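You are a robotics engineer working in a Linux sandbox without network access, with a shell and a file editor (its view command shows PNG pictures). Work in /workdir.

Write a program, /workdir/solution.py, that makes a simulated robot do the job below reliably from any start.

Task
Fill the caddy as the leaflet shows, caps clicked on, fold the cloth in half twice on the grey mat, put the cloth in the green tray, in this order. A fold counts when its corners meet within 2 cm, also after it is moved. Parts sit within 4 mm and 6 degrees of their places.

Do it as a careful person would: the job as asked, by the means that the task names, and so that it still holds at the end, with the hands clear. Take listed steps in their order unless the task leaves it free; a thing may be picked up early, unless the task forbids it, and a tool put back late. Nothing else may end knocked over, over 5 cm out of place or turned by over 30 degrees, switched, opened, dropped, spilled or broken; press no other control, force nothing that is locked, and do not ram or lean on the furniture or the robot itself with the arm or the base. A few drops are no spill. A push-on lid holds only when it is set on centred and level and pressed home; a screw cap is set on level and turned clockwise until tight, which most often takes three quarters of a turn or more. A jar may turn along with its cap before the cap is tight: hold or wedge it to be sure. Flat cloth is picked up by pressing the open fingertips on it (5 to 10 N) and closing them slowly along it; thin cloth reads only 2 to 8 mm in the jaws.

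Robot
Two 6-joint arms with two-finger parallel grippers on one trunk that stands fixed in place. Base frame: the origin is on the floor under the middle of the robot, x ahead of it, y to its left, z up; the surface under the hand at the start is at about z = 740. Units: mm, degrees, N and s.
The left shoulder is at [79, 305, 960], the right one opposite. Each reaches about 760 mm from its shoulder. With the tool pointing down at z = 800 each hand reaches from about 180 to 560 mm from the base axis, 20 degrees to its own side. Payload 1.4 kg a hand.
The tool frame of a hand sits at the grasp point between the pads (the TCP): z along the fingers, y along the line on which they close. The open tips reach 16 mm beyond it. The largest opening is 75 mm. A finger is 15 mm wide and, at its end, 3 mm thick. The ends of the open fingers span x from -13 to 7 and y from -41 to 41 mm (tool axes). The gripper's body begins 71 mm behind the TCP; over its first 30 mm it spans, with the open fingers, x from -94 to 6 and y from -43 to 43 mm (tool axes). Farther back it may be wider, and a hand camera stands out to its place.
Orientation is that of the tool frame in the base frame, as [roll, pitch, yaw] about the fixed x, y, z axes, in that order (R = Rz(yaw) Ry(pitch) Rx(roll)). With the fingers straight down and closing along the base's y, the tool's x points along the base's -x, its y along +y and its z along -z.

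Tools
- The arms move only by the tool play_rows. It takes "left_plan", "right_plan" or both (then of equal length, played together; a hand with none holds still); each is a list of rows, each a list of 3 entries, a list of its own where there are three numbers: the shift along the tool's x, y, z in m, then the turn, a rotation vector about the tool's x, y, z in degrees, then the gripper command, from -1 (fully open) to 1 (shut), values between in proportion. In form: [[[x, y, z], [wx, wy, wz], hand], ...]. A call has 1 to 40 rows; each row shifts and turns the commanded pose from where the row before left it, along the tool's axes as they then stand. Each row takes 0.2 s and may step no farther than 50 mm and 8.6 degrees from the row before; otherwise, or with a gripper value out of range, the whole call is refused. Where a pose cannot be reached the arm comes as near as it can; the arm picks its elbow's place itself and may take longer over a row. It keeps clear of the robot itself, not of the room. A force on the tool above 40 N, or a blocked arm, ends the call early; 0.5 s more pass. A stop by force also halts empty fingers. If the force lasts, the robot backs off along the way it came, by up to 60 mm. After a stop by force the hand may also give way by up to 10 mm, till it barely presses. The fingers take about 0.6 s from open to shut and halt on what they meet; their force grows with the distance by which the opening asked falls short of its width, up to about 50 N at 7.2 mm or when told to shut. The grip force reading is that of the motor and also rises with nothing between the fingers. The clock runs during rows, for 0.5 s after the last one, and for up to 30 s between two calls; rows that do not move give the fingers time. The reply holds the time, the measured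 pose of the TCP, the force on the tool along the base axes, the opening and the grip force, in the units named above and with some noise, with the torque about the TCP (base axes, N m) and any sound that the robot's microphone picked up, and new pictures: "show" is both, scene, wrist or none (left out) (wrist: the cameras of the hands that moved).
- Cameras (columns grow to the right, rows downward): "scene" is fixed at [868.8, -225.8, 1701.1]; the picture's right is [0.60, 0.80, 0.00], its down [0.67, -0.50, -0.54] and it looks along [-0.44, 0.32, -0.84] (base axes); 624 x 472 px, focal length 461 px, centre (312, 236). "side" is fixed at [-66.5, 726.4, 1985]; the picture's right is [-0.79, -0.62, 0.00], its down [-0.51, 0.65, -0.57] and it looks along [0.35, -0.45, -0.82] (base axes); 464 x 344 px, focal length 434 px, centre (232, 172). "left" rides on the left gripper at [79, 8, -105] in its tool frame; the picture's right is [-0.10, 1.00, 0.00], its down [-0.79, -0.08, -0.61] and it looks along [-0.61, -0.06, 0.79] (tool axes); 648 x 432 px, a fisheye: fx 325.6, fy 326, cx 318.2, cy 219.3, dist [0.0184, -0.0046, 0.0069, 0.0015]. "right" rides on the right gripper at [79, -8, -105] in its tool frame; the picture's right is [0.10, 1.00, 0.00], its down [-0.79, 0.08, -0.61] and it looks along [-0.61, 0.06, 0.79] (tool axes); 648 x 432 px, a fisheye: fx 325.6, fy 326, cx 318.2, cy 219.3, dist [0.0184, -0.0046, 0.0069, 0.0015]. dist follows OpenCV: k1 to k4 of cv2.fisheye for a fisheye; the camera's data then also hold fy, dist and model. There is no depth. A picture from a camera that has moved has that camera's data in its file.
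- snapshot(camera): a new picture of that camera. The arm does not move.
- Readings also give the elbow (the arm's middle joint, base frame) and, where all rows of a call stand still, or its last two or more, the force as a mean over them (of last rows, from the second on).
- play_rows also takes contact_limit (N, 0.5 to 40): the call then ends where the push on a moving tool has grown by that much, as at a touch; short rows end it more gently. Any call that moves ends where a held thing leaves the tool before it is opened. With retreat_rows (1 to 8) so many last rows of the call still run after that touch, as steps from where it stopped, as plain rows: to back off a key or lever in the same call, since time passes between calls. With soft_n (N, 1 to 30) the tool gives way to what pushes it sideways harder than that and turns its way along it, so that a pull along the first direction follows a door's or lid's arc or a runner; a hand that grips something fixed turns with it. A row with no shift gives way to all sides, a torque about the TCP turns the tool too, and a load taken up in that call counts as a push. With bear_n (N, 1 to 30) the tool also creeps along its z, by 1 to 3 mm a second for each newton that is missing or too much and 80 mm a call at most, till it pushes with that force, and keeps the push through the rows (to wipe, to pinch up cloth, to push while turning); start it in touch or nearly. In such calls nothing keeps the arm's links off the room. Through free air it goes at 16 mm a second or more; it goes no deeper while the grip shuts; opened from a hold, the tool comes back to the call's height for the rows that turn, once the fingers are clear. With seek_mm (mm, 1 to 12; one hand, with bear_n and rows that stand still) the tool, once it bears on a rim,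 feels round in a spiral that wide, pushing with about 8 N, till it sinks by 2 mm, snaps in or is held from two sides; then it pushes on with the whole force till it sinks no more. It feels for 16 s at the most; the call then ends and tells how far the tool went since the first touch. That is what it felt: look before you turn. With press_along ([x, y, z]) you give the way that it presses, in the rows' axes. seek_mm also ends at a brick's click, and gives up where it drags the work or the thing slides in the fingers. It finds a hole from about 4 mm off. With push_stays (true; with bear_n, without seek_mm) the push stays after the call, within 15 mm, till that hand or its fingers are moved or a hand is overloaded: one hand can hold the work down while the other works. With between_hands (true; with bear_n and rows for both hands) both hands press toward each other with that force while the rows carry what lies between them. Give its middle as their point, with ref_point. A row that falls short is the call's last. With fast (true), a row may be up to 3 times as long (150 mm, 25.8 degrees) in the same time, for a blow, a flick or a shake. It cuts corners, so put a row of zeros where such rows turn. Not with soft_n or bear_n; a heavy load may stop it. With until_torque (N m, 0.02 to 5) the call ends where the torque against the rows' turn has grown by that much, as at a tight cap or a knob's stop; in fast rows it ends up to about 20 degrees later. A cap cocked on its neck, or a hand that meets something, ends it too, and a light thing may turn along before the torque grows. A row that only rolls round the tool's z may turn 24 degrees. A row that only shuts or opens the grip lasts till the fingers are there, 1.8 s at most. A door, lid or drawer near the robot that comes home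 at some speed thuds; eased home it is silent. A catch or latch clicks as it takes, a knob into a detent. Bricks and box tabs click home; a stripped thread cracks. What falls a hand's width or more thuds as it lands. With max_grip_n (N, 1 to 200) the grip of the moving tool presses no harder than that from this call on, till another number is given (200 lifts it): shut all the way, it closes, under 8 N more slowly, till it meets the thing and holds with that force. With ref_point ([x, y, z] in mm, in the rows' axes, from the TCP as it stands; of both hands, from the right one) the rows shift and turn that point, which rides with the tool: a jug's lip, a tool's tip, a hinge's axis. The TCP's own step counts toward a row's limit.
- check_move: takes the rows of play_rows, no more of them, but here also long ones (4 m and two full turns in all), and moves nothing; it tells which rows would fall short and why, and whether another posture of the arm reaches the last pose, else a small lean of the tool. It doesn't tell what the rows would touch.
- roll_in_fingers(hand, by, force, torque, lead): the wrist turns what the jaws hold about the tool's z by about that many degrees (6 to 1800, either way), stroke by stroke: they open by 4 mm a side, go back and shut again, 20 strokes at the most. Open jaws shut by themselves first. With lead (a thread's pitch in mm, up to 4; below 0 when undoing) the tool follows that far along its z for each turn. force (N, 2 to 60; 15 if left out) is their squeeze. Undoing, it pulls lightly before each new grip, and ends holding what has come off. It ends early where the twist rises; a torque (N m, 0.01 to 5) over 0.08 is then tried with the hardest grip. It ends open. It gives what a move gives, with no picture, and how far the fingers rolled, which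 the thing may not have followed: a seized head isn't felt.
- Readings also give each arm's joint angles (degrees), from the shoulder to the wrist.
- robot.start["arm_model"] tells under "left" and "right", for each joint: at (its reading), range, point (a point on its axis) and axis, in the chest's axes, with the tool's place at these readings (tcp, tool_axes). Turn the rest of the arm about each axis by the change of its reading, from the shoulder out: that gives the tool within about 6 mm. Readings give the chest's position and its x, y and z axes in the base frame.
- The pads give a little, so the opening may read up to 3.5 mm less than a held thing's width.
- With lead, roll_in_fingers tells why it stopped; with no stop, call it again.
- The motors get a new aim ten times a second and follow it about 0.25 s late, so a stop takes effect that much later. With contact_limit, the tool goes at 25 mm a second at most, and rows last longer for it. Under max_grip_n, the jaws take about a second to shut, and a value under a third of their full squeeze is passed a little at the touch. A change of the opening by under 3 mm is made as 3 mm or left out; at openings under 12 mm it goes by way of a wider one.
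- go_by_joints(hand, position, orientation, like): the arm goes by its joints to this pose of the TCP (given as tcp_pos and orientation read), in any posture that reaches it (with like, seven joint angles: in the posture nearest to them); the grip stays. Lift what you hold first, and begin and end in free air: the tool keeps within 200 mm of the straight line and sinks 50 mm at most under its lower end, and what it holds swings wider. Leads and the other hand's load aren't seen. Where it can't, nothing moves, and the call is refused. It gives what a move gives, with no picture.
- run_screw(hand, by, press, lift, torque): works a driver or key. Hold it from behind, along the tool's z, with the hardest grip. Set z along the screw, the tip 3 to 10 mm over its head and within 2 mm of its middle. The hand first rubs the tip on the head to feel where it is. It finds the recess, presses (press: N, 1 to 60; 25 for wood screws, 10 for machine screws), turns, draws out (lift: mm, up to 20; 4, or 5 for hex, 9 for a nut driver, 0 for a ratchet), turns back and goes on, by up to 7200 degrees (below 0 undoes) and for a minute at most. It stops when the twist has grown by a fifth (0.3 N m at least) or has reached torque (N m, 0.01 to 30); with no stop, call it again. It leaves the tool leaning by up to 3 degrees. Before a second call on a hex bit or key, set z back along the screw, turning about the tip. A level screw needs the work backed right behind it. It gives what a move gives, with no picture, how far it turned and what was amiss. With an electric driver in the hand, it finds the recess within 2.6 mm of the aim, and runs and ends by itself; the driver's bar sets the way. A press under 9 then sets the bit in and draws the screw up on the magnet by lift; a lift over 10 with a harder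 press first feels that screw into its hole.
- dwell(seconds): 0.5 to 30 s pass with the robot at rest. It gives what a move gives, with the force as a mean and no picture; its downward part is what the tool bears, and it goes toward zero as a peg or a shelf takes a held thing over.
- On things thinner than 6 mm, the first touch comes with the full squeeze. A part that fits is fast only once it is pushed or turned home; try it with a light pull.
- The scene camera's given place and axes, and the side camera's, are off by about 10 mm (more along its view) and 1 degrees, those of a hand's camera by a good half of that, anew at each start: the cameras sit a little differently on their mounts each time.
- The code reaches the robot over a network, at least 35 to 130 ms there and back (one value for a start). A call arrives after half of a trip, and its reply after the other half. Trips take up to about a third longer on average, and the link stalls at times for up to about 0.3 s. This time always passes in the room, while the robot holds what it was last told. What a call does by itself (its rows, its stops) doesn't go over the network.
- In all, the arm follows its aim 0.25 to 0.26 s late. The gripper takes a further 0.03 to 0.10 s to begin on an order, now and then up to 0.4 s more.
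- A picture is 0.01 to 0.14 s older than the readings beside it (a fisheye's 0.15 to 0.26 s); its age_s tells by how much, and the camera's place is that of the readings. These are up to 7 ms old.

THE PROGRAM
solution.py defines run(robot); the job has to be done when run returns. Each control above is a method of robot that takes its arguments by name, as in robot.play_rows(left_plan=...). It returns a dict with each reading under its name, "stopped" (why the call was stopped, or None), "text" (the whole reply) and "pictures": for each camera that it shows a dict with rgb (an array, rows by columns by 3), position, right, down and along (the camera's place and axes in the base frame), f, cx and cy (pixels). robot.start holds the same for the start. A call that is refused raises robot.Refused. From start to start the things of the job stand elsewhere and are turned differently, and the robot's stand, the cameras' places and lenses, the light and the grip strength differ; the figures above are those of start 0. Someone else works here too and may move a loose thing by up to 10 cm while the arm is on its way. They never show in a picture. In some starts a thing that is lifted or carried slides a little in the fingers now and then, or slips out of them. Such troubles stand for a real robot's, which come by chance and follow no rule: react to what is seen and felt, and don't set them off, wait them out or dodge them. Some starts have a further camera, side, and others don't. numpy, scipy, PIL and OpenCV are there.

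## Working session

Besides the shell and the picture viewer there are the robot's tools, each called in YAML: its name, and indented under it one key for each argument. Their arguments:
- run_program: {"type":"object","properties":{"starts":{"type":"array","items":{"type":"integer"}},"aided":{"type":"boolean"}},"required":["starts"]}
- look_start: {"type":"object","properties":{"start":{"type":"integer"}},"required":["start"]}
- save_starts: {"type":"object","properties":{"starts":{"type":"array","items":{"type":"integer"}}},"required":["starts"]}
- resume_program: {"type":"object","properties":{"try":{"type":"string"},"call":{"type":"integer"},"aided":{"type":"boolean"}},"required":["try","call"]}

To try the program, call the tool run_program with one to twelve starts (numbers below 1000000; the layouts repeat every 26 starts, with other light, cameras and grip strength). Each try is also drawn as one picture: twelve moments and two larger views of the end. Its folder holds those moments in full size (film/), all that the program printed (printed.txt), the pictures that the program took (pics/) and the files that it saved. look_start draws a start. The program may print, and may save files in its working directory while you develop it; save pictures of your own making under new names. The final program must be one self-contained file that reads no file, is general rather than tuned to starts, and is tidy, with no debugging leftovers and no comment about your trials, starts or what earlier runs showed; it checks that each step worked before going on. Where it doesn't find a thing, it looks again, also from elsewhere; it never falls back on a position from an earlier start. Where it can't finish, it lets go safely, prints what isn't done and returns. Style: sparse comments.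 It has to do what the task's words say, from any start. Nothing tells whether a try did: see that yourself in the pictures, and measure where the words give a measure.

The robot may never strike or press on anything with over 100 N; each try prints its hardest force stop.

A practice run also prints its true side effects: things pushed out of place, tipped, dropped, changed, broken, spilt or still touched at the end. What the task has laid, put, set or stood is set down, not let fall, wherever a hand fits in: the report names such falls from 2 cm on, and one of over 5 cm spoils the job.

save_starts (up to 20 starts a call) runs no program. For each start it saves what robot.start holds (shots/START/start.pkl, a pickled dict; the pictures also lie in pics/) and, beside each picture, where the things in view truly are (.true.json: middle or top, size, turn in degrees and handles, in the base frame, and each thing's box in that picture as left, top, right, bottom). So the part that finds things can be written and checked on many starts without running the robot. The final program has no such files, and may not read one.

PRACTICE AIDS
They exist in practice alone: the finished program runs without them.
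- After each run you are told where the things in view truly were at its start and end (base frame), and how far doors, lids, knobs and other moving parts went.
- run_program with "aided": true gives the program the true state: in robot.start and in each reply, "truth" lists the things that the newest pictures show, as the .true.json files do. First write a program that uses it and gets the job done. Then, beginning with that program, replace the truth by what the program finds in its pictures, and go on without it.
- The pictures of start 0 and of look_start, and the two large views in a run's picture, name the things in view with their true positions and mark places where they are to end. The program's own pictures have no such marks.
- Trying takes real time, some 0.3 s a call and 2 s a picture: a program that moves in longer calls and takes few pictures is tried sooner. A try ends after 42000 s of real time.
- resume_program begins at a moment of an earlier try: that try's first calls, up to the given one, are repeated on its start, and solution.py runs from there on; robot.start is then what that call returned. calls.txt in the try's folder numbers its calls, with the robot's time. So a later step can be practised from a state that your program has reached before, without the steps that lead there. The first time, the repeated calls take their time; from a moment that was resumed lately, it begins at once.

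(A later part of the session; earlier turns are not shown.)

```bash
cd /workdir && cat > det.sh <<'E'
for d in runs/$1_start*; do grep -aq " c2 " $d/out.txt && { echo -n "${d##*start}: "; grep -a " c2 " $d/out.txt | sed -E 's/[.]//g; s/\[ */[/g; s/ +/ /g; s/outmost/o/; s/ top/ t/' | awk 'NR>1{sub(/c2 \[[^]]*\]/,"")}{printf "%s;",$0}'; echo; }; done
E
bash det.sh 147; for s in 1 13 14 11 3 8; do echo -n "$s: "; sed -n '/FOLD_AGAIN/,$p' runs/147_start$s/out.txt | grep -aE "^(stack|gripped|lifted)|pinch" | sed -E 's/ +/ /g; s/, /,/g; s/\| /|/g; s/ [0-9]+ c3 [^|]*\|/ /; s/SPREAD.*top//; s/ right tilt//; s/inner slid//' | tr '\n' ' '; echo; done
```

```text
1:  c2 [2 -0] o [5 4] t [-28 -4] [-27 -4];  o [16 8] t [-11 3] [-12 4];  o [24 10] t [4 4] [6 7];
10:  c2 [2 2] o None t [-20 -2] [-21 -2];  o [7 -1] t [-3 6] [-8 3];  o [7 -0] t [-4 3] [-4 3];
11:  c2 [1 1] o [5 6] t [-12 4] [-15 -3];  o [9 10] t [-1 15] [-3 12];  o [8 9] t [1 11] [-1 9];
12:  c2 [0 -1] o None t [-21 1] [-21 1];  o None t [-5 4] [-5 5];
13:  c2 [1 0] o [9 -1] t [-12 -2] [-13 -2];  o [9 -0] t [2 4] [3 4];
14:  c2 [2 1] o [12 0] t [1 2] [1 2];
3:  c2 [1 0] o [4 -2] t [-23 -4] [-23 -4];  o [5 -4] t [-8 2] [-9 2];  o [6 -4] t [-2 -0] [-4 -0];
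8:  c2 [1 1] o [1 -1] t [-10 -4] [-10 -3];  o None t [-5 -2] [-6 -0];
1: stack 26,-2,0|3,8,1|9,3,4| 28 43.3 69.9 err 1.2,-1.4 -4.1,-1.1  pinch 27 z -0.7 0.1 -> 0.5  -24.6 opening 3.8 gripped 22,-12,17|-0,2,0|1,1,19| 34 43.3 3.8  lifted 18,-8,52|-1,3,31|-4,6,49| 72 43.3 3.8  
13: stack 5,-4,3|-3,4,2|5,1,7| 31 74.8 70.0 err 1.1,-0.3 4.6,-1.3  pinch 27 z -0.2 -0.2 -> -0.5  -29.1 opening 4.4 gripped 7,-5,4|-4,4,2|3,1,8| 26 74.8 4.4  lifted 2,-8,51|-9,0,46|-4,-3,53| 65 74.8 4.4  
14: stack 8,-5,2|2,4,2|2,1,5| 27 44.2 70.0 err 1.9,-0.6 -0.4,-2.8  pinch 26 z -0.5 -0.9 -> -1.2  -24.0 opening 3.4 gripped 7,-7,13|0,1,2|-2,4,7| 30 44.2 3.2  lifted 6,-5,14|1,2,2|-2,5,6| 61 44.2 3.1  
11: stack 8,7,5|-5,1,4|6,7,10| 16 74.9 70.3 err 1.4,0.1 4.2,-3.7  pinch 26 z -1.8 -3.4 -> -3.1  -28.5 opening 3.5 gripped -2,1,2|-2,1,1|-3,4,8| 25 74.9 3.5  lifted -2,2,2|-3,2,1|-5,6,7| 64 74.9 3.5  
3: stack -2,1,8|-3,-2,8|-3,3,12| 13 75.0 70.0 err 1.1,-1.0 3.7,-6.4  pinch 26 z 0.1 -0.9 -> -1.1  -20.9 opening 2.5 gripped 0,1,3|0,1,1|-2,3,5| 23 75.0 2.5  lifted -1,1,2|0,1,1|-2,4,3| 56 75.0 2.5  
8: stack -6,4,7|-2,4,7|-4,4,11| 21 74.6 69.4 err 1.1,-0.4 2.1,-2.4  pinch 27 z -0.6 -1.5 -> -1.6  -20.9 opening 1.9 gripped -4,4,3|-1,1,1|-5,5,4| 20 74.6 1.9  lifted -4,5,3|-2,2,2|-5,5,4| 53 74.6 1.9  
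```

```bash
cd /workdir && cat tt.py | head -30; for s in 1 13 14 11 3 8 10 12; do echo -n "$s: "; sed -n '/FOLD_AGAIN/,$p' runs/147_start$s/out.txt | grep -aE "^(stack|gripped|lifted)" | sed -E 's/ +/ /g; s/, /,/g; s/\| /|/g' | python3 -c "
import sys,numpy as np
for l in sys.stdin:
    P=l.split('|');c3=np.array(P[0].split('c3')[1].split(','),float);print(l.split()[0],l.split()[1],c3-np.array(P[3].split(','),float),end=' ')
print()"; done; ./cv.sh 8 '147_start1/v_*lifted*' '147_start13/v_*lifted*' '147_start14/v_*lifted*' '147_start11/v_*lifted*' '147_start3/v_*lifted*' '147_start8/v_*lifted*' '147_start10/v_*lifted*' '147_start12/v_*lifted*'; python3 - <<'E'
import cv2,glob,numpy as np
from mont import mont
F=[glob.glob(f'runs/147_start{s}/v_*lifted*')[0] for s in (1,13,14,11,3,8,10,12)]
mont([np.uint8(255*(cv2.resize(cv2.imread(f)[130:300,220:430],None,fx=1.7,fy=1.7,interpolation=cv2.INTER_CUBIC)/255.)**.7) for f in F],4,'tmp/a.png',1,[f.split('/')[1] for f in F])
E
```

```text
# tt.py RUN tag.. : corners in the tool frame (x across, y along closing, z up from the fingertips) at tagged calls
import sys,glob,re,off,numpy as np
from scipy.spatial.transform import Rotation as Ro
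np.set_printoptions(precision=0,suppress=True,linewidth=200)
for d in sorted(glob.glob(f'runs/{sys.argv[1]}_start*')):
    L=open(d+'/out.txt').read().split('\n'); R={n:r for n,_,_,r in off.load(d+'/log.pkl')}; out=d[14:]+':'; n0=0
    for l in L:
        if l.startswith('restored'): n0=int(re.search(r'ck_(\d+)',l)[1])
        if l.strip().startswith('pinch'): side=l.split()[1]
        if any(l.startswith(t) for t in sys.argv[2:]) and ('SPREAD' in l or l.startswith('raised')):
            r=R[int(l.split()[1])]; c=[t for t in r.get('truth') or [] if t['name']=='cloth']
            if not c: continue
            C=(np.array(c[0]['own_corners'])-r[side+'_tcp_pos'])@Ro.from_euler('xyz',r[side+'_orientation'],degrees=True).as_matrix(); C[:,2]=16-C[:,2]
            out+=' '+l[:4]+' '+' '.join('c%d(%.0f,%.0f,%.0f)'%(k,*c) for k,c in enumerate(C) if np.linalg.norm(c)<70 and (k in(0,3) or l[:4] not in('laid','rais')))
    print(out)
1: stack 1029 [  -2. -167.    1.] gripped 1040 [   4. -158.    1.] lifted 1042 [   5. -158.   11.] 
13: stack 651 [   7. -137.    1.] gripped 661 [   6. -137.    1.] lifted 663 [   8. -138.    1.] 
14: stack 602 [ -20. -147.    1.] gripped 610 [ -20. -142.    0.] lifted 612 [ -22. -144.   44.] 
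11: stack 564 [ -18. -146.    1.] gripped 571 [ -20. -146.    1.] lifted 573 [ -19. -145.   47.] 
3: stack 531 [ -16. -160.    1.] gripped 538 [ -14. -157.    1.] lifted 540 [ -17. -160.   45.] 
8: stack 547 [ -10. -160.    1.] gripped 555 [  -7. -155.    1.] lifted 557 [ -12. -157.   45.] 
10: stack 535 [   9. -149.    1.] gripped 543 [  11. -145.    1.] lifted 545 [  11. -147.   45.] 
12: stack 533 [   6. -156.    1.] gripped 541 [   8. -152.    1.] lifted 543 [   8. -154.   43.] 
```

View /workdir/tmp/a.png

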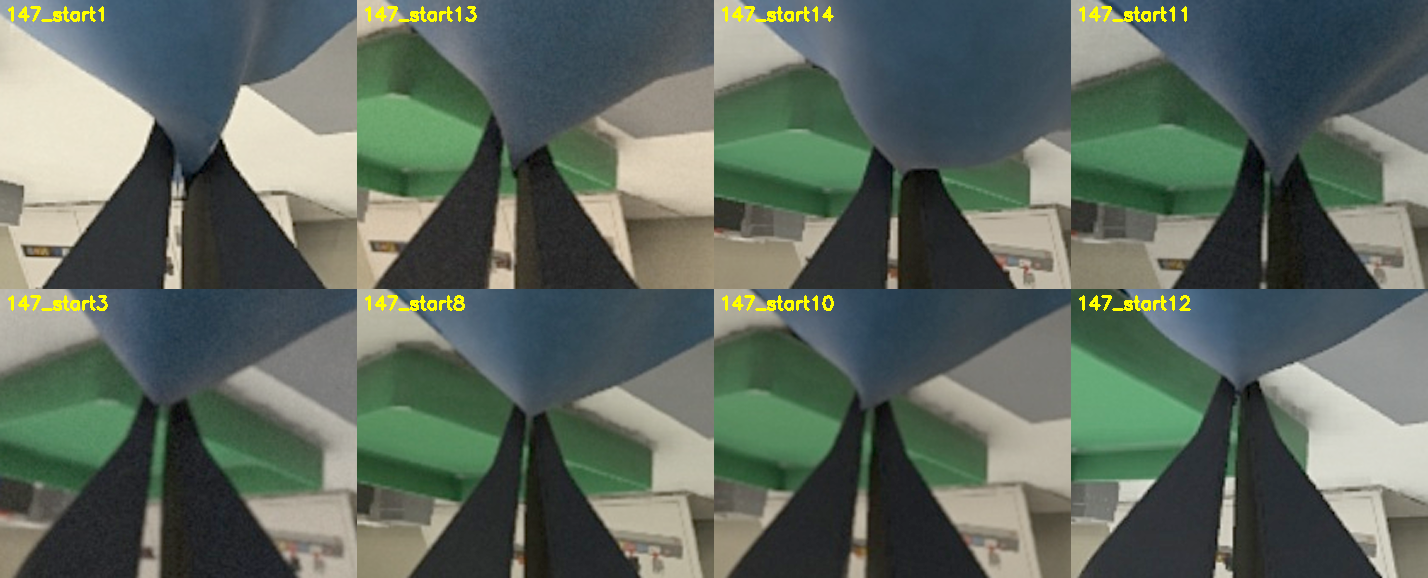

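```bash
cd /workdir && python3 - <<'E'
import pickle,glob,numpy as np,camlib
np.set_printoptions(precision=0,suppress=True,linewidth=200)
S=sorted(int(d.split('/')[1]) for d in glob.glob('shots/*/start.pkl'));print(len(S))
for s in S:
    P=pickle.load(open(f'shots/{s}/start.pkl','rb'))['pictures'];m=np.array(camlib.truth(s%26)['grey mat']['top'])+[0,-154,0]
    print(s,*[(P[k]['position']-m).astype(int) for k in('scene','side') if k in P],int(P['scene']['f']),end='; ')
E
```

```text
26
0 [ 384 -116  959] [-550  835 1243] 461; 1 [ 412 -350  805] [-547  819  926] 478; 2 [ -98 -604  704] [-265  747  946] 453; 3 [ 208 -559  753] [-1425 -1040  1486] 499; 4 [-155  768  954] [416 514 953] 402; 5 [389 696 815] [-321  758  867] 434; 6 [-409  168  731] [ 381 -563  683] 301; 7 [ 253 -256  954] [-157  799  954] 436; 8 [-298  787  905] [ 197 -362  905] 415; 9 [ 346 -382  821] [-373  -57 1060] 428; 10 [ 389 -441  758] [-187  790  935] 451; 11 [394 529 914] [-436  695  869] 461; 12 [-102  772  941] [-758 -595 1540] 404; 13 [-192  826  933] [ 343 -298  934] 378; 14 [-432  777  829] [349 774 828] 418; 15 [-299  721  954] [436 712 818] 399; 16 [-160  759  941] [428 518 941] 400; 17 [ 420 -274  913] [-305  822  912] 468; 18 [-224 -619  744] [  218 -1199  1201] 494; 19 [ 390 -405  879] [-373  608 1467] 459; 20 [ 253 -304  923] [-344  309 1103] 429; 21 [   0 -625  666] [-290  464 1085] 464; 22 [-130 -474  879] [ 316 -934 1413] 416; 23 [-197 -401  941] [280 697 954] 470; 24 [ 391 -370  928] [-277  181 1194] 415; 25 [ 411 -522  717] [-723 -777  906] 516; 
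```

```bash
cd /workdir && sed -n '1,11p;75,291p' src/j_hands.py
```

```text
SIGHT = unit([-.3, 0, .95])
SQUEEZE = {MARKER: 30, CAP: 30, BOTTLE: 20, ERASER: 25, CADDY: 40}
TIPPED = 12.
END_FOR_END = Pose(CAP_LENGTH * UP, rot(1, 180))
ON_TABLE, IN_CADDY = [6, 6, 1, .4, .4, 6], [1.5, 1.5, 1.5, 1.5, 1.5, 1]
GRIPPED, SLID = [1.5, .7, .6, .5, .8, .5], [4, .7, 2, 1, 5, 1]


class Hands(Planner):
    """Finds, takes and puts down rigid things."""

        centre = np.percentile(level(np.concatenate([circle(0, 0, end, radius, 8) for radius in (1.5, 3.5, 5.5)])), 15)
        ring, side = np.median(level(circle(0, 0, end, 8.8))), np.median(level([[*(10 * unit(eye[:2])), z] for z in range(8, 33, 6)]))
        log('   cap end %.2f ring %.2f side %.2f' % (centre, ring, side)); self.crop(view, cap.middle(), 'end')  # dev
        plain = np.clip(abs(unit(eye - end * UP)[2]) * 4 - 1, 0, 1)
        return plain * np.clip(np.log(centre / np.sqrt(ring * side) / .53), -.7, .7) * (1 if end else -1)

    def face_cap(self, cap, view):
        views, vote = [view], self.facing(cap, view)
        while abs(vote) < .3 and len(views) < 3:
            views.append(self.inspect(cap, views))
            vote += self.facing(cap, views[-1]) if self.refit(cap, views[-1]) else 0
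        if vote < 0:
            cap.pose = cap.pose * END_FOR_END

    def relax(self, arm):
        self.play({arm: np.linspace(arm.order, arm.q, 4)[1:]})
        arm.lead[:] = 0

    def take(self, thing, stance):
        arm, planned = stance.arm, thing.pose
        self.park(self.other(arm))
        arm.grip = jaw(stance.opening)
        self.travel(arm, arm.joints(stance.tool.shifted(stance.way)))
        view = self.look(arm)
        self.crop(view, thing.middle(), 'pre')  # dev
        if not self.refit(thing, view) or norm((thing.pose * planned.inv() * stance.tool).p - stance.tool.p) > 8:
            raise Stuck(f'the {thing.name} has moved')
        tool, way = thing.pose * planned.inv() * stance.tool, unit(stance.way)
        tool = Pose(tool.p, rot(2, bearing((tool.R @ stance.tool.R.T)[:, 0])) @ stance.tool.R)
        self.glide(arm, tool.shifted(22 * way))
        self.settle(arm, (tool * Pose(PAD)).p + 22 * way, PAD, 1.5)
        self.glide(arm, tool, 8)
        self.settle(arm, (tool * Pose(PAD)).p, PAD, 1., 2)
        if norm((arm.tool() * Pose(PAD)).p - (tool * Pose(PAD)).p) > 6:
            self.relax(arm)
            self.glide(arm, arm.tool().shifted(stance.way), 12)
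            raise Stuck(f'the fingers met something beside the {thing.name}')
        self.grip([arm], 0, 1, max_grip_n=SQUEEZE[thing.shape])
        arm.held, arm.hold, arm.grasp, thing.base = thing, stance.hold, stance.hold, None
        log('   gripped', arm.opening, 'of', stance.width, 'miss', (tool.inv() * arm.tool()).p)  # dev
        if not -5 < arm.opening - stance.width < 5:
            self.let_go(arm, stance.way, stance.opening)
            raise Stuck(f'the {thing.name} was missed')
        self.glide(arm, arm.tool().shifted(35 * UP), 10)

    def check_hold(self, arm, view):
        """Measures how the thing lies in the fingers, where it may have slid or turned."""
        thing = arm.held
        if arm.opening < 9:
            raise Slipped(thing.name)

        def measure(start, spread):
            hold, score = fit(thing.shape, start, [view], spread, (8, 5, 3, 2), held=True, about=PAD, alike=self.alike(thing))
            return hold, score, score - norm((hold * arm.grasp.inv() * Pose(PAD)).p - PAD) / 80 - norm(turn_of(hold.R @ arm.grasp.R.T)) / 100

        hold, score, _ = measure(arm.grasp, GRIPPED)
        if 0 <= score < .65:
            length = arm.grasp.R[:, 0 if thing.shape is ERASER else 2]
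            tries = [Pose(PAD, rot(1, swing)) * arm.grasp.shifted(slide * length - PAD) for swing in (0, -12, 12, -25, 25) for slide in (0, -7, 7, -14, 14)]
            slid, better, _ = max((measure(start, SLID) for start in tries), key=lambda found: found[2])
            log('   slid? %.2f -> %.2f' % (score, better))  # dev
            if better > max(score + .15, .6):
                arm.grasp, hold, score = slid, slid, better
        log('   hold %.2f' % score, (hold * arm.grasp.inv() * Pose(PAD)).p - PAD, turn_of(hold.R @ arm.grasp.R.T), arm.opening)  # dev
        if score > .4:
            arm.hold = hold

    def let_go(self, arm, way, opening):
        thing = arm.held
        self.grip([arm], opening, 3)
        thing.pose, arm.held = arm.tool() * arm.hold, None
        self.glide(arm, arm.tool().shifted(way), 12)

    def align(self, arm, base, target, within):
        """Brings the held thing to a pose that is given relative to a base, watching both; fails if the base has gone."""
        for _ in range(5):
            view = self.look(arm)
            self.crop(view, (base.pose * target).p, 'put')  # dev
            self.check_hold(arm, view)
            if view.sees((base.pose * target).carry(np.array([[0, 0, -12.]])))[0] and not self.refit(base, view, (8, 4, 2), .35, True):
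                return False
            now, goal = arm.tool() * arm.hold, base.pose * target
            miss, skew = goal.p - now.p, norm(turn_of(now.R.T @ goal.R))
            log('   miss', miss, 'skew %.1f' % skew)  # dev
            if skew > 7:
                return False
            if norm(miss[:2]) < 2 * within and abs(miss[2]) < 4 and skew < 2:
                self.settle(arm, goal.p, arm.hold.p, within)
                break
            if skew > 1.5 or norm(miss) > 15:
                self.glide(arm, goal.shifted(2 * UP) * arm.hold.inv(), 10)
            self.settle(arm, goal.p, arm.hold.p, within)
        return True

    def slant(self, arm, entry):
        """The side to which a round thing can best be tipped over its hole, so that one edge of it dips in."""
        sides = rot(2, np.arange(0, 360, 30))[..., 0]
        tools = Pose(entry.p, turn(TIPPED * np.cross(UP, sides)) @ entry.R) * arm.hold.inv()
        q = np.array([arm.joints(tools.shifted(shift)) for shift in (14 * UP - 4 * sides, 3 * sides - 10 * UP)])
        room = gap(self.surroundings(arm, []), arm.balls(np.nan_to_num(q), arm.opening), 12.).min(0)
        return sides[np.argmax(np.minimum(room, 2 * slack(q).min(0)) - 12 * tools.R[:, 2, 2] + self.chance.uniform(0, 1, len(sides)))]

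    def entry(self, arm, seat, goal):
        """The pose from which the held thing is felt into its seat, and the side on which it then touches the wall."""
        shape, side, R = arm.held.shape, 0 * UP, goal.R
        if shape in (MARKER, BOTTLE):
            side = self.slant(arm, goal.shifted(seat.depth * UP))
            R = turn(TIPPED * np.cross(UP, side)) @ R
        if shape is ERASER:
            side = -seat.frame().R[:, 1]
        pose = Pose(goal.p - 3.3 * side, R)
        return pose.shifted((seat.mouth() + 4.5 - shape.bottom(pose)) * UP), side

    def leaving(self, arm, seat):
        options = self.leaves(arm, arm.held, seat, Holds(stack([arm.hold]), [arm.opening + 1], [0]))
        log('   put cost %.0f' % options.cost.min(), self.desc(options.stance(0, options.cost.argmin())))  # dev
        return options.stance(0, options.cost.argmin()) if np.isfinite(options.cost.min()) else None

    def lower(self, arm, goal, beyond=1.):
        now = (arm.tool() * arm.hold).p
        self.glide(arm, Pose([*now[:2], goal.p[2] - beyond], goal.R) * arm.hold.inv(), 5, False)
        log('   lowered', (arm.tool() * arm.hold).p - goal.p)  # dev

    def set_down(self, arm, seat):
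        """Puts the held thing on the table."""
        thing = arm.held
        self.check_hold(arm, self.look(arm))
        raised = (Seat(None, list(seat.poses().shifted(height * UP)), 0, seat.costs) for height in (0, 4, 9, 15))
        stance = next(filter(None, (self.leaving(arm, seat) for seat in raised)), None)
        if not stance:
            raise Stuck(f'the {thing.name} cannot be put down as it is held')
        goal = stance.tool * arm.hold
        self.travel(arm, arm.joints(stance.tool.shifted(28 * UP)))
        self.settle(arm, goal.p + 24 * UP, arm.hold.p, 2, 2)
        self.lower(arm, goal, 2)
        self.relax(arm)
        self.let_go(arm, stance.way, stance.opening + 1)
        thing.pose = goal.shifted((TABLE - thing.shape.bottom(goal)) * UP)

    def enter(self, arm, seat, side, goal):
        """Feels the held thing into its seat; tells whether it went in."""
        shifts = [-8 * UP, 7 * side - 3 * UP, -5 * UP] if side.any() else [-14 * UP]
        across = np.cross(UP, side) if side.any() else arm.tool().R[:, 1]
        for k, shift in enumerate(shifts + [6 * across - UP, -12 * across - UP, 6 * across - 2 * UP]):
            self.push(arm, shift, arm.hold.p)
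            now = arm.tool() * arm.hold
            log('   dip', now.p - goal.p, '%.1f' % (seat.mouth() - arm.held.shape.bottom(now)))  # dev
            if k >= len(shifts) - 1 and arm.held.shape.bottom(now) < seat.mouth() - 5.5:
                break
        else:
            return False
        if side.any():
            self.glide(arm, Pose([*(now.p - 1.5 * side)[:2], max(now.p[2] - 4, goal.p[2])], goal.R) * arm.hold.inv(), 5, False)
        self.lower(arm, goal)
        return (arm.tool() * arm.hold).p[2] < goal.p[2] + 8

    def insert(self, arm, seat):
        """Brings the held thing into a seat in the caddy and lets go of it there."""
        thing, base, sure, stance, misses = arm.held, seat.base, False, None, 0
        for _ in range(6):
            stance = self.leaving(arm, seat) or sure and stance
            if not stance or misses > 1 + (thing.shape is not CAP):
                break
            goal = stance.tool * stance.hold
            entry, side = self.entry(arm, seat, goal)
            place, entry = base.pose.inv() * goal, base.pose.inv() * entry
            hover = lambda: arm.joints((base.pose * entry).shifted(5 * UP) * arm.hold.inv())
            if not sure:
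                view = self.gaze([*goal.p[:2], seat.mouth()], 170., [base], arms=[arm], near=hover())
                self.crop(view, base.middle(), 'base')  # dev
                self.check_hold(arm, view)
                if not self.refit(base, view):
                    self.find(self.caddy)
                    continue
            if slack(hover()) < 0:
                continue
            self.travel(arm, hover())
            sure = self.align(arm, base, entry, .8)
            if sure and self.enter(arm, seat, side, base.pose * place):
                self.crop(self.look(arm), goal.p, 'seated')  # dev
                thing.fast = thing.shape is not CAP or self.press(arm)
                self.relax(arm)
                self.let_go(arm, stance.way, stance.opening + 1)
                thing.pose, thing.base = base.pose * seat.places[0], base
                return
            misses += sure
            self.relax(arm)
            self.lift(arm, seat.mouth() + 10)
        raise Stuck(f'the {thing.name} does not go in')

    def lift(self, arm, level):
        """Lifts the held thing straight up till it clears a level."""
        height = level - arm.held.shape.bottom(arm.tool() * arm.hold)
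        if height > 1:
            self.nudge(arm, height * UP, arm.hold.p, int(height / 7) + 1)

    def put(self, arm, seat):
        (self.insert if seat.base else self.set_down)(arm, seat)

    def press(self, arm):
        """Presses the held cap home, ever harder; tells whether it snapped."""
        snaps = self.snaps
        with suppress(Halted):
            self.grip([arm], 0, 1, max_grip_n=200)
            for force in range(6, 34, 3):
                self.play({arm: np.linspace(arm.order, self.bearing_on(arm, -force * UP, arm.hold.p), 4)[1:]})
                log('   press', force, (arm.tool() * arm.hold).p, arm.force, self.snaps - snaps)  # dev
                if self.snaps > snaps:
                    break
        return self.snaps > snaps

    def push(self, arm, shift, point, rows=3):
        """Adds a shift to what the strong joints are told, whatever holds the tool back."""
        change = np.r_[np.linalg.solve(arm.levers(point)[:, :3], shift), 0, 0, 0]
        lead = np.where(np.abs(change) > .025, np.sign(change), arm.lead)
        start, arm.lead = arm.order + STICTION * (lead - arm.lead), lead
        self.play({arm: start + np.outer(np.arange(1, rows + 1) / rows, change)})
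```

```bash
cd /workdir && cat src/i_plan.py
```

```text
PAD = np.array([.75, 0, 9])
HOPELESS = 100.
SPINS = Pose(np.zeros(3), rot(2, np.arange(0, 360, 10)))
HALF_TURNS = Pose(np.zeros(3), rot(2, np.array([0, 180])))
CORNERS = np.array([[-5.5, 0, 16, 0], [7, 0, 16, 0], [-62, 0, -38, 0], [-88, 0, -49, 0], [79, 0, -105, 18]])


def stack(poses):
    return Pose([pose.p for pose in poses], [pose.R for pose in poses])


class Holds:
    """Poses of a thing in the tool's frame, with the width between the jaws and how poor each hold is."""

    def __init__(self, pose, width, cost):
        self.pose, self.width, self.cost = pose, np.array(width, float), np.array(cost, float)

    def __getitem__(self, index):
        return Holds(self.pose[index], self.width[index], self.cost[index])

    def across(self):
        return np.abs(self.pose.R[..., 1, 2]) < .5


def holds_on(shape, stations, ends=(), rolls=(0,)):
    """Holds across a thing at stations (x, y, z, width, cost), and by its two ends."""
    rows = [(*station, depth, roll, swing) for station in stations for depth in (7, 10, 13) for roll in rolls for swing in range(0, 360, 6)]
    rows += [(*station, depth, 90, swing) for station in ends for depth in (9, 13) for swing in (0, 3, 7)]
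    rows = np.array(rows, float)
    width, cost, depth, roll, swing = rows[:, 3:].T
    R = rot(1, swing) @ rot(0, roll)
    pose = Pose(PAD + np.outer(depth - PAD[2], UP) - (R @ rows[:, :3, None])[..., 0], R)
    body = hand_balls('left', OPEN)
    free = gap(shape.solids, carry_balls(pose.inv(), body[body[:, 3] > 0])) > 8
    return Holds(pose, width, cost + np.interp(depth, [7, 10, 13], [0, 1, 5]))[free]


HOLDS = {MARKER: holds_on(MARKER, [(0, 0, 46, 18, 1), (0, 0, 60, 18, 0), (0, 0, 96, 17.3, 2), (0, 0, 105, 14, 4)]),
         CAP: holds_on(CAP, [(0, 0, 11, 20, 2), (0, 0, 20, 20, 0), (0, 0, 29, 20, .5)], [(0, 0, 20, 39.5, 1)]),
         BOTTLE: holds_on(BOTTLE, [(0, 0, 48, 36.5, 0), (0, 0, 66, 36.5, 0), (0, 0, 95, 22, 5)]),
         ERASER: holds_on(ERASER, [(x, 0, 22, 44.5, abs(x) / 20) for x in (-45, -30, -15, 0, 15, 30, 45)]),
         CADDY: holds_on(CADDY, [(x, 30, 36, 40, abs(x) / 20) for x in (-44, 0, 44)], rolls=(0, 180))}
RESTS = {MARKER: [lying(-64, 0, 9, 0)], CAP: [lying(-20, 0, 10, 0)] * 2 + [Pose()], BOTTLE: [Pose()], ERASER: [Pose()]}
SKEWS = {CAP: [(yaw, 0) for yaw in (-15, 15, -28, 28)], MARKER: [(-12, 0), (12, 0)], BOTTLE: [], CADDY: [(0, -10), (0, 10), (0, -18), (0, 18)],
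         ERASER: [(yaw, lean) for yaw in (0, -15, 15) for lean in (0, -10, 10, -18, 18)][1:]}


class Seat:
    """Where a thing belongs: poses relative to a base, how poor each is, and how deep the thing is sunk."""

    def __init__(self, base, places, depth, costs=0.):
        self.base, self.places, self.depth, self.costs = base, stack(places), depth, costs

    def frame(self):
        return self.base.pose if self.base else Pose()

    def poses(self):
        return self.frame() * self.places

    def mouth(self):
        return self.poses().p[0, 2] + self.depth


class Stance:
    """Where a hand takes or leaves a thing, and the way by which the empty hand comes or goes."""

    def __init__(self, arm, holds, opening, tool, way):
        self.arm, self.hold, self.width, self.opening, self.tool, self.way = arm, holds.pose, float(holds.width), opening, tool, way


class Options:
    """The costs of an arm having a thing at each of some poses, for each of some holds.

    A skew (yaw, lean) sets the jaws at a slant; they straighten the thing as they close."""

    def __init__(self, arm, shape, poses, holds, solids, spare, lift, skew=(0, 0)):
        self.arm, self.holds, self.spare = arm, holds, spare + .5 * np.hypot(*skew)
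        twins = {ERASER: HALF_TURNS, CADDY: HALF_TURNS[:1]}.get(shape, SPINS)
        pads = (poses[:, None] * twins[None] * (holds.pose.inv() * Pose(PAD))[:, None, None])[...]
        slant = rot(2, skew[0]) @ turn(skew[1] * poses.R[:, :, 0])
        self.tools = Pose(pads.p - .2 * abs(skew[1]) * UP, slant[:, None] @ pads.R) * Pose(-PAD)
        low = carry_balls(self.tools, CORNERS)
        index = np.nonzero((self.tools.R[..., 2, 2] < .1) & ((low[..., 2] - low[..., 3]).min(-1) > TABLE - 2))
        cost, tools = np.full(self.tools.R.shape[:3], np.inf), self.tools[index]
        balls = carry_balls(poses, shape.balls)
        above = (balls[..., 2] + balls[..., 3]).max(-1)[index[1]] - tools.p[:, 2]
        rise = UP - tools.R[..., 1] * tools.R[:, 2:, 1]
        ways = np.where(above[:, None] < 25, (above[:, None] + 42) * unit(rise), (50 + 35 * tools.R[:, 2:, 2] ** 2) * -tools.R[..., 2])
        reach = np.min([slack(arm.joints(tools.shifted(shift))) for shift in (0, lift * UP, ways)], 0)
        clear = np.where(reach > 1.5, 14., -1)
        for shift in (0 * ways, ways / 2, 0 * ways + lift * UP, ways, ways / 4, 0 * ways + lift / 2 * UP):
            for width in np.unique(holds.width):
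                left = np.nonzero((clear > 1.5) & (holds.width[index[0]] == width))[0]
                balls = arm.balls(np.nan_to_num(arm.joints(tools[left].shifted(shift[left]))), width + self.spare)
                balls[..., 3] += 4 * (balls[..., 3] > 0)
                clear[left] = np.minimum(clear[left], gap(solids, balls, 14.))
        if any(skew):
            clear[gap(solids[2:], carry_balls(tools * holds.pose[index[0]], shape.balls), 1.) < -2] = -1
        cost[index] = np.where(clear > 1.5, 30 / np.maximum(clear, 1) + 40 / (np.clip(reach, 0, 25) + 2), np.inf)
        self.ways = np.zeros(cost.shape + (3,))
        self.ways[index] = ways
        self.cost, self.spin = cost.min(2) + .5 * np.hypot(*skew), cost.argmin(2)

    def stance(self, hold, pose):
        index = hold, pose, self.spin[hold, pose]
        return Stance(self.arm, self.holds[hold], self.holds.width[hold] + self.spare, self.tools[index], self.ways[index])


class Planner(Survey):
    """Chooses how to take hold of things and where to put them down."""

    def surroundings(self, arm, skip):
        """What a hand must keep off at close quarters; the fingertips may graze the table."""
        return [box(-2000, 2000, -2000, 2000, 0, TABLE - 4), box(-MAT_HALF, MAT_HALF, -MAT_HALF, MAT_HALF, -50, -4).at(self.mat)
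                ] + self.obstacles(arm, skip)[1:]

    def options(self, arm, thing, poses, holds, spare=13, lift=35, skew=(0, 0)):
        return Options(arm, thing.shape, poses, holds, self.surroundings(arm, [thing]), spare, lift, skew)

    def takes(self, thing):
        """Ways to take a thing where it is; slanted ones only where square ones are poor."""
        holds, poses = HOLDS[thing.shape], stack([thing.pose])
        found = [self.options(arm, thing, poses, holds) for arm in self.arms]
        if min((options.cost[:, 0] + holds.cost).min() for options in found) > 15:
            found += [self.options(arm, thing, poses, holds, skew=skew) for arm in self.arms for skew in SKEWS[thing.shape]]
        return [options for options in found if np.isfinite(options.cost).any()]

    def leaves(self, arm, thing, seat, holds):
        options = self.options(arm, thing, seat.poses(), holds, 5, max(seat.depth + 10, 30))
        options.cost = np.where(holds.across()[:, None] | (seat.base is None), options.cost + seat.costs, np.inf)
        return options

    def clearings(self, thing, seat):
        """Places on the bare table to put a thing down, with the cost of bringing it to its seat from there."""
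        draw = lambda low, high: self.chance.uniform(low, high, 1500)
        rests = RESTS[thing.shape]
        kinds = np.arange(1500) % len(rests)
        poses = self.mat * Pose(np.c_[draw(-190, 120), draw(MAT_HALF + 25, 490), draw(-2, -2)], rot(2, draw(0, 360))) * stack(rests)[kinds]
        balls = carry_balls(poses, thing.shape.balls)
        edge = carry_balls(self.mat.inv() * poses, thing.shape.balls)
        room = gap(self.fixtures[1:] + self.scenery([thing]), balls, 40.)
        room[((edge[..., 1] - edge[..., 3]).min(1) < MAT_HALF + 8) | (edge[..., 0].min(1) < -200)] = 0
        best = np.concatenate([np.argsort(-room * (kinds == k), kind='stable')[:36 // len(rests)] for k in range(len(rests))])
        poses, onward, holds = poses[best], np.full(36, np.inf), HOLDS[thing.shape]
        for arm in self.arms:
            cost = self.leaves(arm, thing, seat, holds).cost.min(1) + holds.cost + 6 * (arm is self.right)
            few = self.some(cost)
            onward = np.r_[[onward], self.options(arm, thing, poses, holds[few]).cost + cost[few, None]].min(0)
        return Seat(None, list(poses), 0, np.where(room[best] > 10, onward, np.inf))

    def some(self, cost, count=50):
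        return np.argsort(cost + self.chance.uniform(0, 5, len(cost)))[:min(np.isfinite(cost).sum(), count)]

    def choose(self, thing, takes, seat):
        """The cost and stance of the best take from which the thing can go straight to the seat."""
        best, holds = (np.inf, None), HOLDS[thing.shape]
        for arm in self.arms:
            mine = [options for options in takes if options.arm is arm]
            if mine:
                first = np.array([options.cost[:, 0] for options in mine]) + holds.cost + 6 * (arm is self.right)
                first += self.chance.uniform(0, 3 * thing.failures, first.shape)
                few = self.some(first.min(0), 50 if len(seat.places.p) > 30 else 400)
                cost = first.min(0)[few] + self.leaves(arm, thing, seat, holds[few]).cost.min(1)
                if cost.min() < best[0]:
                    hold = few[cost.argmin()]
                    best = cost.min(), mine[first[:, hold].argmin()].stance(hold, 0)
        return best

    def plan(self, thing, seat):
        """How to take a thing, and where to bring it: to its seat, or to where it can be taken better."""
        takes = self.takes(thing)
        cost, stance = self.choose(thing, takes, seat)
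        if cost > 32 and takes and thing.shape in RESTS:
            clearing = self.clearings(thing, seat)
            detour = self.choose(thing, takes, clearing)
            if detour[0] < cost:
                (cost, stance), seat = detour, clearing
        self.plan_cost = cost  # dev
        if stance is None:
            raise Stuck(f'no hand can bring the {thing.name} to its place')
        return stance, seat

    def seat(self, thing):
        if thing.shape is MARKER:
            return Seat(self.caddy, [Pose(HOLES[thing.colour] - HOLE_DEPTH * UP)], HOLE_DEPTH)
        if thing.shape is CAP:
            return Seat(self.markers[INKS.index(thing.colour)], [Pose(CAP_SEAT * UP)], MARKER_LENGTH - CAP_SEAT)
        if thing.shape is BOTTLE:
            return Seat(self.caddy, [Pose(RING)], DECK - FLOOR)
        leans, heights = np.array([(lean, height) for lean in (0, 6, 11, 16, 22) for height in (0, 4, 8)]).T
        return Seat(self.caddy, [Pose(POCKET + (height + 22 * np.sin(np.radians(lean))) * UP, rot(0, lean))
                                 for lean, height in zip(leans, heights)], DECK - FLOOR, leans / 6 + heights / 4)
```

```bash
cd /workdir && cat > lg.sh <<'E'
#!/bin/bash
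# lg.sh RUN_startS 'from-regex' nlines
grep -a -m1 -A$3 -E "$2" runs/$1/out.txt | sed -E 's/ +/ /g; s/\[ /[/g; s/ \]/]/g; s/ tilt None//; s/\.([] ])/\1/g' | cut -c1-${4:-110} | tr '\n' ';'; echo
E
chmod +x lg.sh; ./lg.sh 147_start6 '^red cap 0' 62; echo; ./lg.sh 147_start15 '^black marker 0' 14; echo;  ./lg.sh 147_start16 '^blue cap 0' 20
```

```text
red cap 0 269; refit red cap 0.77 moved [0.2 0.3 0.1] err [-0.2 0.7 0.3] tilt 90; cap end 0.13 ring 0.53 side 0.79; take left tilt 24 q5 -1 q6 2 cost 26 False; refit red cap 0.77 moved [0.4 -0.1 -0.2] err [0.2 0.5 0.2] tilt 90; gripped 19.6 of 20.0 miss [-0.7 -0 -0.4]; hold 0.95 [0.6 0.8 0.1] [0.1 0.1 0.2] 19.6; put cost 18 left tilt 24 q5 24 q6 -70; lowered [0.7 0.3 0.3];red cap 1 286; refit red cap 0.94 moved [0.2 2.7 0.2] err [1.3 1.6 0.2] tilt 90; cap end 0.19 ring 0.50 side 0.66; take left tilt 6 q5 -4 q6 -58 cost 12 True; refit red cap 1.00 moved [-1.2 -0.9 -0.2] err [0.1 0.8 -0] tilt 90; gripped 19.4 of 20.0 miss [0.8 0.5 2.2]; put cost 5 left tilt 84 q5 -53 q6 9; hold 0.77 [-1.8 0.5 -0] [-0 0.1 0] 19.4; refit red marker 0.84 moved [0.5 1.1 0.3] err [-0.1 0.7 1] tilt 0; hold 1.00 [-0.9 0.3 -0.4] [0 0.1 -0] 19.4; refit red marker 0.84 moved [1.3 0.9 -0.3] err [1.2 1.6 0.7] tilt 0; miss [4.4 2.6 -3.6] skew 1.0; hold 1.00 [-1 0.3 -0.3] [0 0 -0] 19.4; refit red marker 1.00 moved [0.1 0.7 -0] err [1.2 2.4 0.7] tilt 0; miss [0.5 -1 -0.4] skew 2.7; hold 1.00 [-1.1 0.3 -0.3] [0 0 -0] 19.4; refit red marker 0.96 moved [-0.5 0 0.2] err [0.7 2.4 0.8] tilt 0; miss [0.5 -0.3 -1.1] skew 1.0; dip [1.4 0.4 17.7] 10.4; lowered [1.7 1.3 0]; press 6 [493.7 353.6 844.4] [0.9 -0.2 6.5] 0; press 9 [492.9 353.8 843.7] [1.9 0.9 9.8] 0; press 12 [491.8 352.8 841.6] [0.3 -1.2 11.7] 1;red cap 2 318; refit caddy 0.82 moved [0.9 0.4 0.2] err [-0.1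 0.7 0.8] tilt 0; seated? [-3.9 0 -3.1] tilt 0.2 red cap 0.88 moved [-3.9 0 -3.1] err [-0 1 -0.1] tilt 0; refit caddy 0.90 moved [-0.8 -0.4 -0.1] err [-0.9 0.3 0.7] tilt 0; seated? [-3.8 0.5 -2.7] tilt 0.1 red cap 0.85 moved [-3.8 0.5 -2.7] err [-1 0.7 0.3] tilt 0; refit caddy 0.87 moved [0.7 -0.9 -0.4] err [-0.1 -0.6 0.3] tilt 0; seated? [-3.9 -0.9 -1.1] tilt 1.2 red cap 0.40 moved [-3.9 -0.9 -1.1] err [-0.1 -1.4 1.5] tilt 0; refit red cap 0.64 moved [-4.6 -0.4 -0.8] err [-0.8 -0.8 1.8] tilt 0; cap end 0.83 ring 0.80 side 0.72; take left tilt 77 q5 -9 q6 3 cost 10 True; refit red cap 0.83 moved [0.5 2 -1.2] err [-0.4 1.1 0.6] tilt 0; gripped 19.6 of 20.0 miss [2.8 -1.3 -1]; put cost 5 left tilt 76 q5 6 q6 0; slid? 0.45 -> 0.48; hold 0.45 [-0.7 0.7 -0.2] [-0 -0 0.1] 19.6; refit red marker 0.08 moved [2.2 -0.3 1.6] err [24.6 -22 -87.8] tilt 87; refit caddy 0.74 moved [0.4 0.3 0.2] err [0.3 -0.3 0.5] tilt 0; put cost 5 left tilt 76 q5 6 q6 0; slid? 0.58 -> 0.74; hold 0.74 [-0 -0 0] [0 0 0] 19.6; refit red marker 0.20 moved [1.7 -2.5 1.7] err [27.8 -24.7 -81.4] tilt 88; refit caddy 0.75 moved [-0.1 1.3 0] err [0.1 1 0.5] tilt 0; put cost 5 left tilt 73 q5 6 q6 -0; slid? 0.65 -> 0.78; hold 0.65 [0.1 -0.2 -0] [0 0.1 -0.1] 19.6; refit red marker 0.10 moved [2.5 -0.6 1.4] err [23.3 -25.5 -80.8] tilt 93; refit caddy 0.83 moved [-0.1 -1 0.3] err [0 -0 0.8] tilt 0; put cost 5 left tilt 73 q5 6 q6 -0; slid? 0.65 -> 0.66; hold 0.65 [0.1 -0.3 -0] [0 0.1 -0.1] 19.6; refit red marker 0.05 moved [0.1 3.6 -0.5] err [15.6 -17.5 -91.4] tilt 95;

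black marker 0 172; refit black marker 0.88 moved [0.1 -0.7 0.5] err [0.5 0.1 0.5] tilt 90; take left tilt 40 q5 40 q6 -12 cost 20 True; refit black marker 0.93 moved [-0.4 0.4 0.3] err [0 0.5 0.8] tilt 90; STUCK the fingers met something beside the black marker 182;black marker 1 183; refit black marker 0.88 moved [0.6 -0.5 -0.2] err [0.6 0 0.6] tilt 90; take left tilt 40 q5 40 q6 -12 cost 23 True; refit black marker 0.93 moved [-0.8 0.3 0.3] err [-0.2 0.4 0.8] tilt 90; STUCK the fingers met something beside the black marker 194;black marker 2 195; refit black marker 0.89 moved [0.4 -0.9 -0.4] err [0.2 -0.5 0.5] tilt 90; take left tilt 40 q5 40 q6 -12 cost 22 True; refit black marker 0.92 moved [-0.5 0.7 0.5] err [-0.3 0.2 1] tilt 90; STUCK the fingers met something beside the black marker 206;

blue cap 0 270; refit blue cap 0.89 moved [-1 0 -0.2] err [-1.3 0.5 0.3] tilt 90; cap end 0.28 ring 0.29 side 0.69; refit blue cap 0.06 moved [12.3 1.1 0.4] err [11 1.6 0.7] tilt 90; JUMP 275 blue marker cap [239 141 750] [290 156 750]; JUMP 276 blue marker cap [290 156 750] [300 158 750]; refit blue cap 0.06 moved [-1.7 4.2 0.1] err [-65.1 -7.5 0.4] tilt 90; take left tilt 21 q5 5 q6 -55 cost 24 True; refit blue cap 0.00 moved [0 0 0] err [-63.4 -11.7 0.3] tilt 90; STUCK the blue cap has moved 278;blue cap 1 279; refit blue cap 0.02 moved [-3.7 0.2 0.1] err [-67.1 -11.5 0.4] tilt 90; refit blue cap 1.00 moved [-0.8 0.3 -0.2] err [-1.4 0.9 1.1] tilt 90; cap end 0.07 ring 0.32 side 0.67; take left tilt 18 q5 -12 q6 -34 cost 13 True; STUCK something is in the way of the arm 283;blue cap 2 284; refit blue cap 1.00 moved [0.2 0.2 -0.2] err [-1.2 1.1 0.9] tilt 90; cap end 0.15 ring 0.34 side 0.75; take left tilt 18 q5 -12 q6 -34 cost 14 True; STUCK something is in the way of the arm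 286;
```

```bash
cd /workdir && sed -n 1,100p src/f_things.py | cut -c1-200; for s in 3 8 10 11 12 13 14 1; do grep -a "seated?" runs/147_start$s/out.txt | grep cap | tail -4 | sed -E 's/.*seated\? //; s/ tilt.*//; s/ +/ /g' | tr '\n' ' '; echo; done
```

```text
INKS = ('black', 'blue', 'red', 'green')
HUES = {'red': (1, 11), 'orange': (24, 9), 'yellow': (46, 9), 'green': (137, 25), 'blue': (226, 7.5), 'cloth': (214, 14)}
HOLES = {ink: np.array([-66. + 44 * k, 30., 46.]) for k, ink in enumerate(INKS)}
FLOOR, DECK, HOLE_DEPTH = 4., 20., 40.
POCKET, RING = np.array([-27., -20., FLOOR]), np.array([61., -20., FLOOR])
MARKER_LENGTH, CAP_LENGTH, CAP_SEAT = 128., 40., 100.
BLOOM = .5
RACK_BARS = (16, 27), (75, 88)


def painted(outline):
    """Edges that show from wherever they can be seen."""
    return np.concatenate([outline, outline[:, 2:], -outline[:, 2:]], 1)


def creases(points, tangent, one, other):
    """Edges that show only as the silhouette between two faces."""
    return np.stack(np.broadcast_arrays(points, tangent, one + other, one, other), -2).reshape(-1, 5, 3)


def lathe(profile, ends):
    """Edges of a coloured piece of revolution; each end is 'free' or borders on 'white'."""
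    out, step = rot(2, np.arange(48) * 7.5)[..., 0], rot(2, 3.75)
    z, r = np.array(profile, float).T
    sides = [unit(out * (z[k + 1] - z[k]) - UP * (r[k + 1] - r[k])) for k in range(len(z) - 1)]
    edges = []
    for k, side in enumerate(sides):
        a, b = out * r[k] + UP * z[k], out * r[k + 1] + UP * z[k + 1]
        n = int((z[k + 1] - z[k]) / 2)
        edges += [creases(a + (b - a) * (i + .5) / n, unit(b - a), side @ step, side @ step.T) for i in range(n)]
    for k, sign in ((0, -1), (-1, 1)):
        points, tangent, away = (out * r[k] + UP * z[k])[::2], np.cross(UP, out)[::2], sign * UP
        if ends[k] == 'free':
            edges.append(creases(points, tangent, sides[k][::2], away))
        elif ends[k] == 'white':
            edges.append(painted(np.stack(np.broadcast_arrays(points, tangent, away), 1)))
    return np.concatenate(edges)


def brick(x, y, z):
    edges = []
    for height, face in ((0, -UP), (z, UP)):
        points, tangent, side = np.moveaxis(rim(rectangle(-x, x, -y, y, height), 4), 1, 0)
        edges.append(creases(points, tangent, side, face))
    for a, b in ((1, 1), (1, -1), (-1, 1), (-1, -1)):
        edges.append(creases(np.linspace([a * x, b * y, 3], [a * x, b * y, z - 3], 6), UP, np.array([a, 0., 0.]), np.array([0., b, 0.])))
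    return np.concatenate(edges)


def beads(z0, z1, radius):
    return np.array([[0, 0, z, radius] for z in np.linspace(z0 + radius, z1 - radius, int((z1 - z0) / radius))])


class Shape:
    def __init__(self, edges, solids, balls):
        self.edges, self.solids, self.balls = edges, solids, balls
        self.middle = (balls[:, :3].min(0) + balls[:, :3].max(0)) / 2

    def bottom(self, pose):
        return min(solid.at(pose).bottom() for solid in self.solids)

    def outline(self, eye):
        sight = eye - self.edges[:, 0]
        return self.edges[np.sum(sight * self.edges[:, 3], 1) * np.sum(sight * self.edges[:, 4], 1) < 0, :3]


MARKER = Shape(np.r_[lathe([(0, 8.5), (21.5, 8.5)], ('free', 'white')), lathe([(79.5, 8.6), (99, 8.6)], ('white', None)),
                     lathe([(102, 7), (110, 7), (121, 3)], (None, None))],
               [rod(0, 100, 8.5), rod(100, 113, 7), rod(113, MARKER_LENGTH, 4)], np.r_[beads(0, 112, 9), beads(110, MARKER_LENGTH, 5)])
CAP = Shape(lathe([(.4, 10), (CAP_LENGTH - .4, 10)], ('free', 'free')), [rod(.4, CAP_LENGTH - .4, 10)], beads(0, CAP_LENGTH, 10))
BOTTLE = Shape(lathe([(0, 18.25), (76, 18.25), (87, 10.3)], ('free', None)), [rod(0, 82, 18.25), rod(82, 102, 11), rod(102, 117, 7)],
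               np.r_[beads(0, 90, 18.25), beads(88, 117, 10)])
ERASER = Shape(brick(54.3, 21.9, 29.8), [box(-54.5, 54.5, -22.2, 22.2, 0, 30)],
               np.array([[x, y, 15.5, 15.5] for x in np.linspace(-42, 42, 6) for y in (-9, 9)]))
CADDY = Shape(painted(np.concatenate([rim(circle(*hole, 9.5, 16), 9) for hole in HOLES.values()] + [
    rim(rectangle(-90, 90, 10, 50, 46), 5, -1), rim(circle(*RING[:2], DECK, 20.3), 9), rim(rectangle(-84, 30, -44.5, 4.5, DECK), 5),
    rim(rectangle(-90, 90, -50, 40, DECK), 5, -1)])),
    [box(-90, 90, 10, 50, 0, 46), box(-90, 90, -50, 10, 0, DECK)],
    np.array([[x, y, 20., 20.] for x in np.linspace(-75, 75, 7) for y in (-34, 0, 34)]))
TRAY = Shape(brick(101, 101, 30), [box(97, 102, -102, 102, 0, 30).at(flat(0, 0, 0, yaw)) for yaw in (0, 90, 180, 270)], np.array([[0, 0, 15., 15.]]))


class Thing:
    def __init__(self, name, shape, colour=None):
        self.name, self.shape, self.colour = name, shape, colour
        self.pose = self.base = None
        self.fast, self.failures = False, 0

    def middle(self):
        return (self.pose * Pose(self.shape.middle)).p

    def solids(self):
        return [solid.at(self.pose) for solid in self.shape.solids] if self.pose else []


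def hidden(points, eye, solids, margin):
    rays = points[:, None] + unit(eye - points)[:, None] * np.arange(2., 150, 3)[:, None]
    return gap(solids, np.dstack([rays, np.zeros(rays.shape[:2])]), 3.) < margin


[-1.5 -0.8 -0. ] [-1.9 0.2 -1.6] [-0.8 -0.9 -0.8] [-2.3 0.8 1. ] 
[-1.7 2.1 -3.1] [-1.8 0.7 -3.3] [-1.8 1.6 -3.5] [-0.4 2.1 -2. ] 
[ 1.5 3.4 -2.7] [-0.8 2.3 -0.6] [0. 0. 0.] [-1.4 0.7 -3.2] 
[-1.8 1.2 -4.4] [-2.7 0.5 -2.5] [-2.9 -1. -3.2] [-1.9 -0.5 -3. ] 
[-0.3 -3.1 -1.7] [ 0. -0.9 -2. ] [-0.5 -0.4 -1.5] [ 0.2 -2.5 -2.6] 
[ 1.9 -2.9 -0.6] [ 0.3 -3. -2.4] [-1.1 -1.9 -2.9] [ 0.1 1.9 -2.2] 
[-1. -2.6 -0.8] [ 0.2 1.3 -2.3] [-0.5 1.4 -4.2] [ 1.6 2.7 -1.5] 
[-0.5 -1.1 -1.5] [-0.8 2.5 -0.2] [-1.7 2.5 0.4] [-2.9 -0.9 -0.4] 
```

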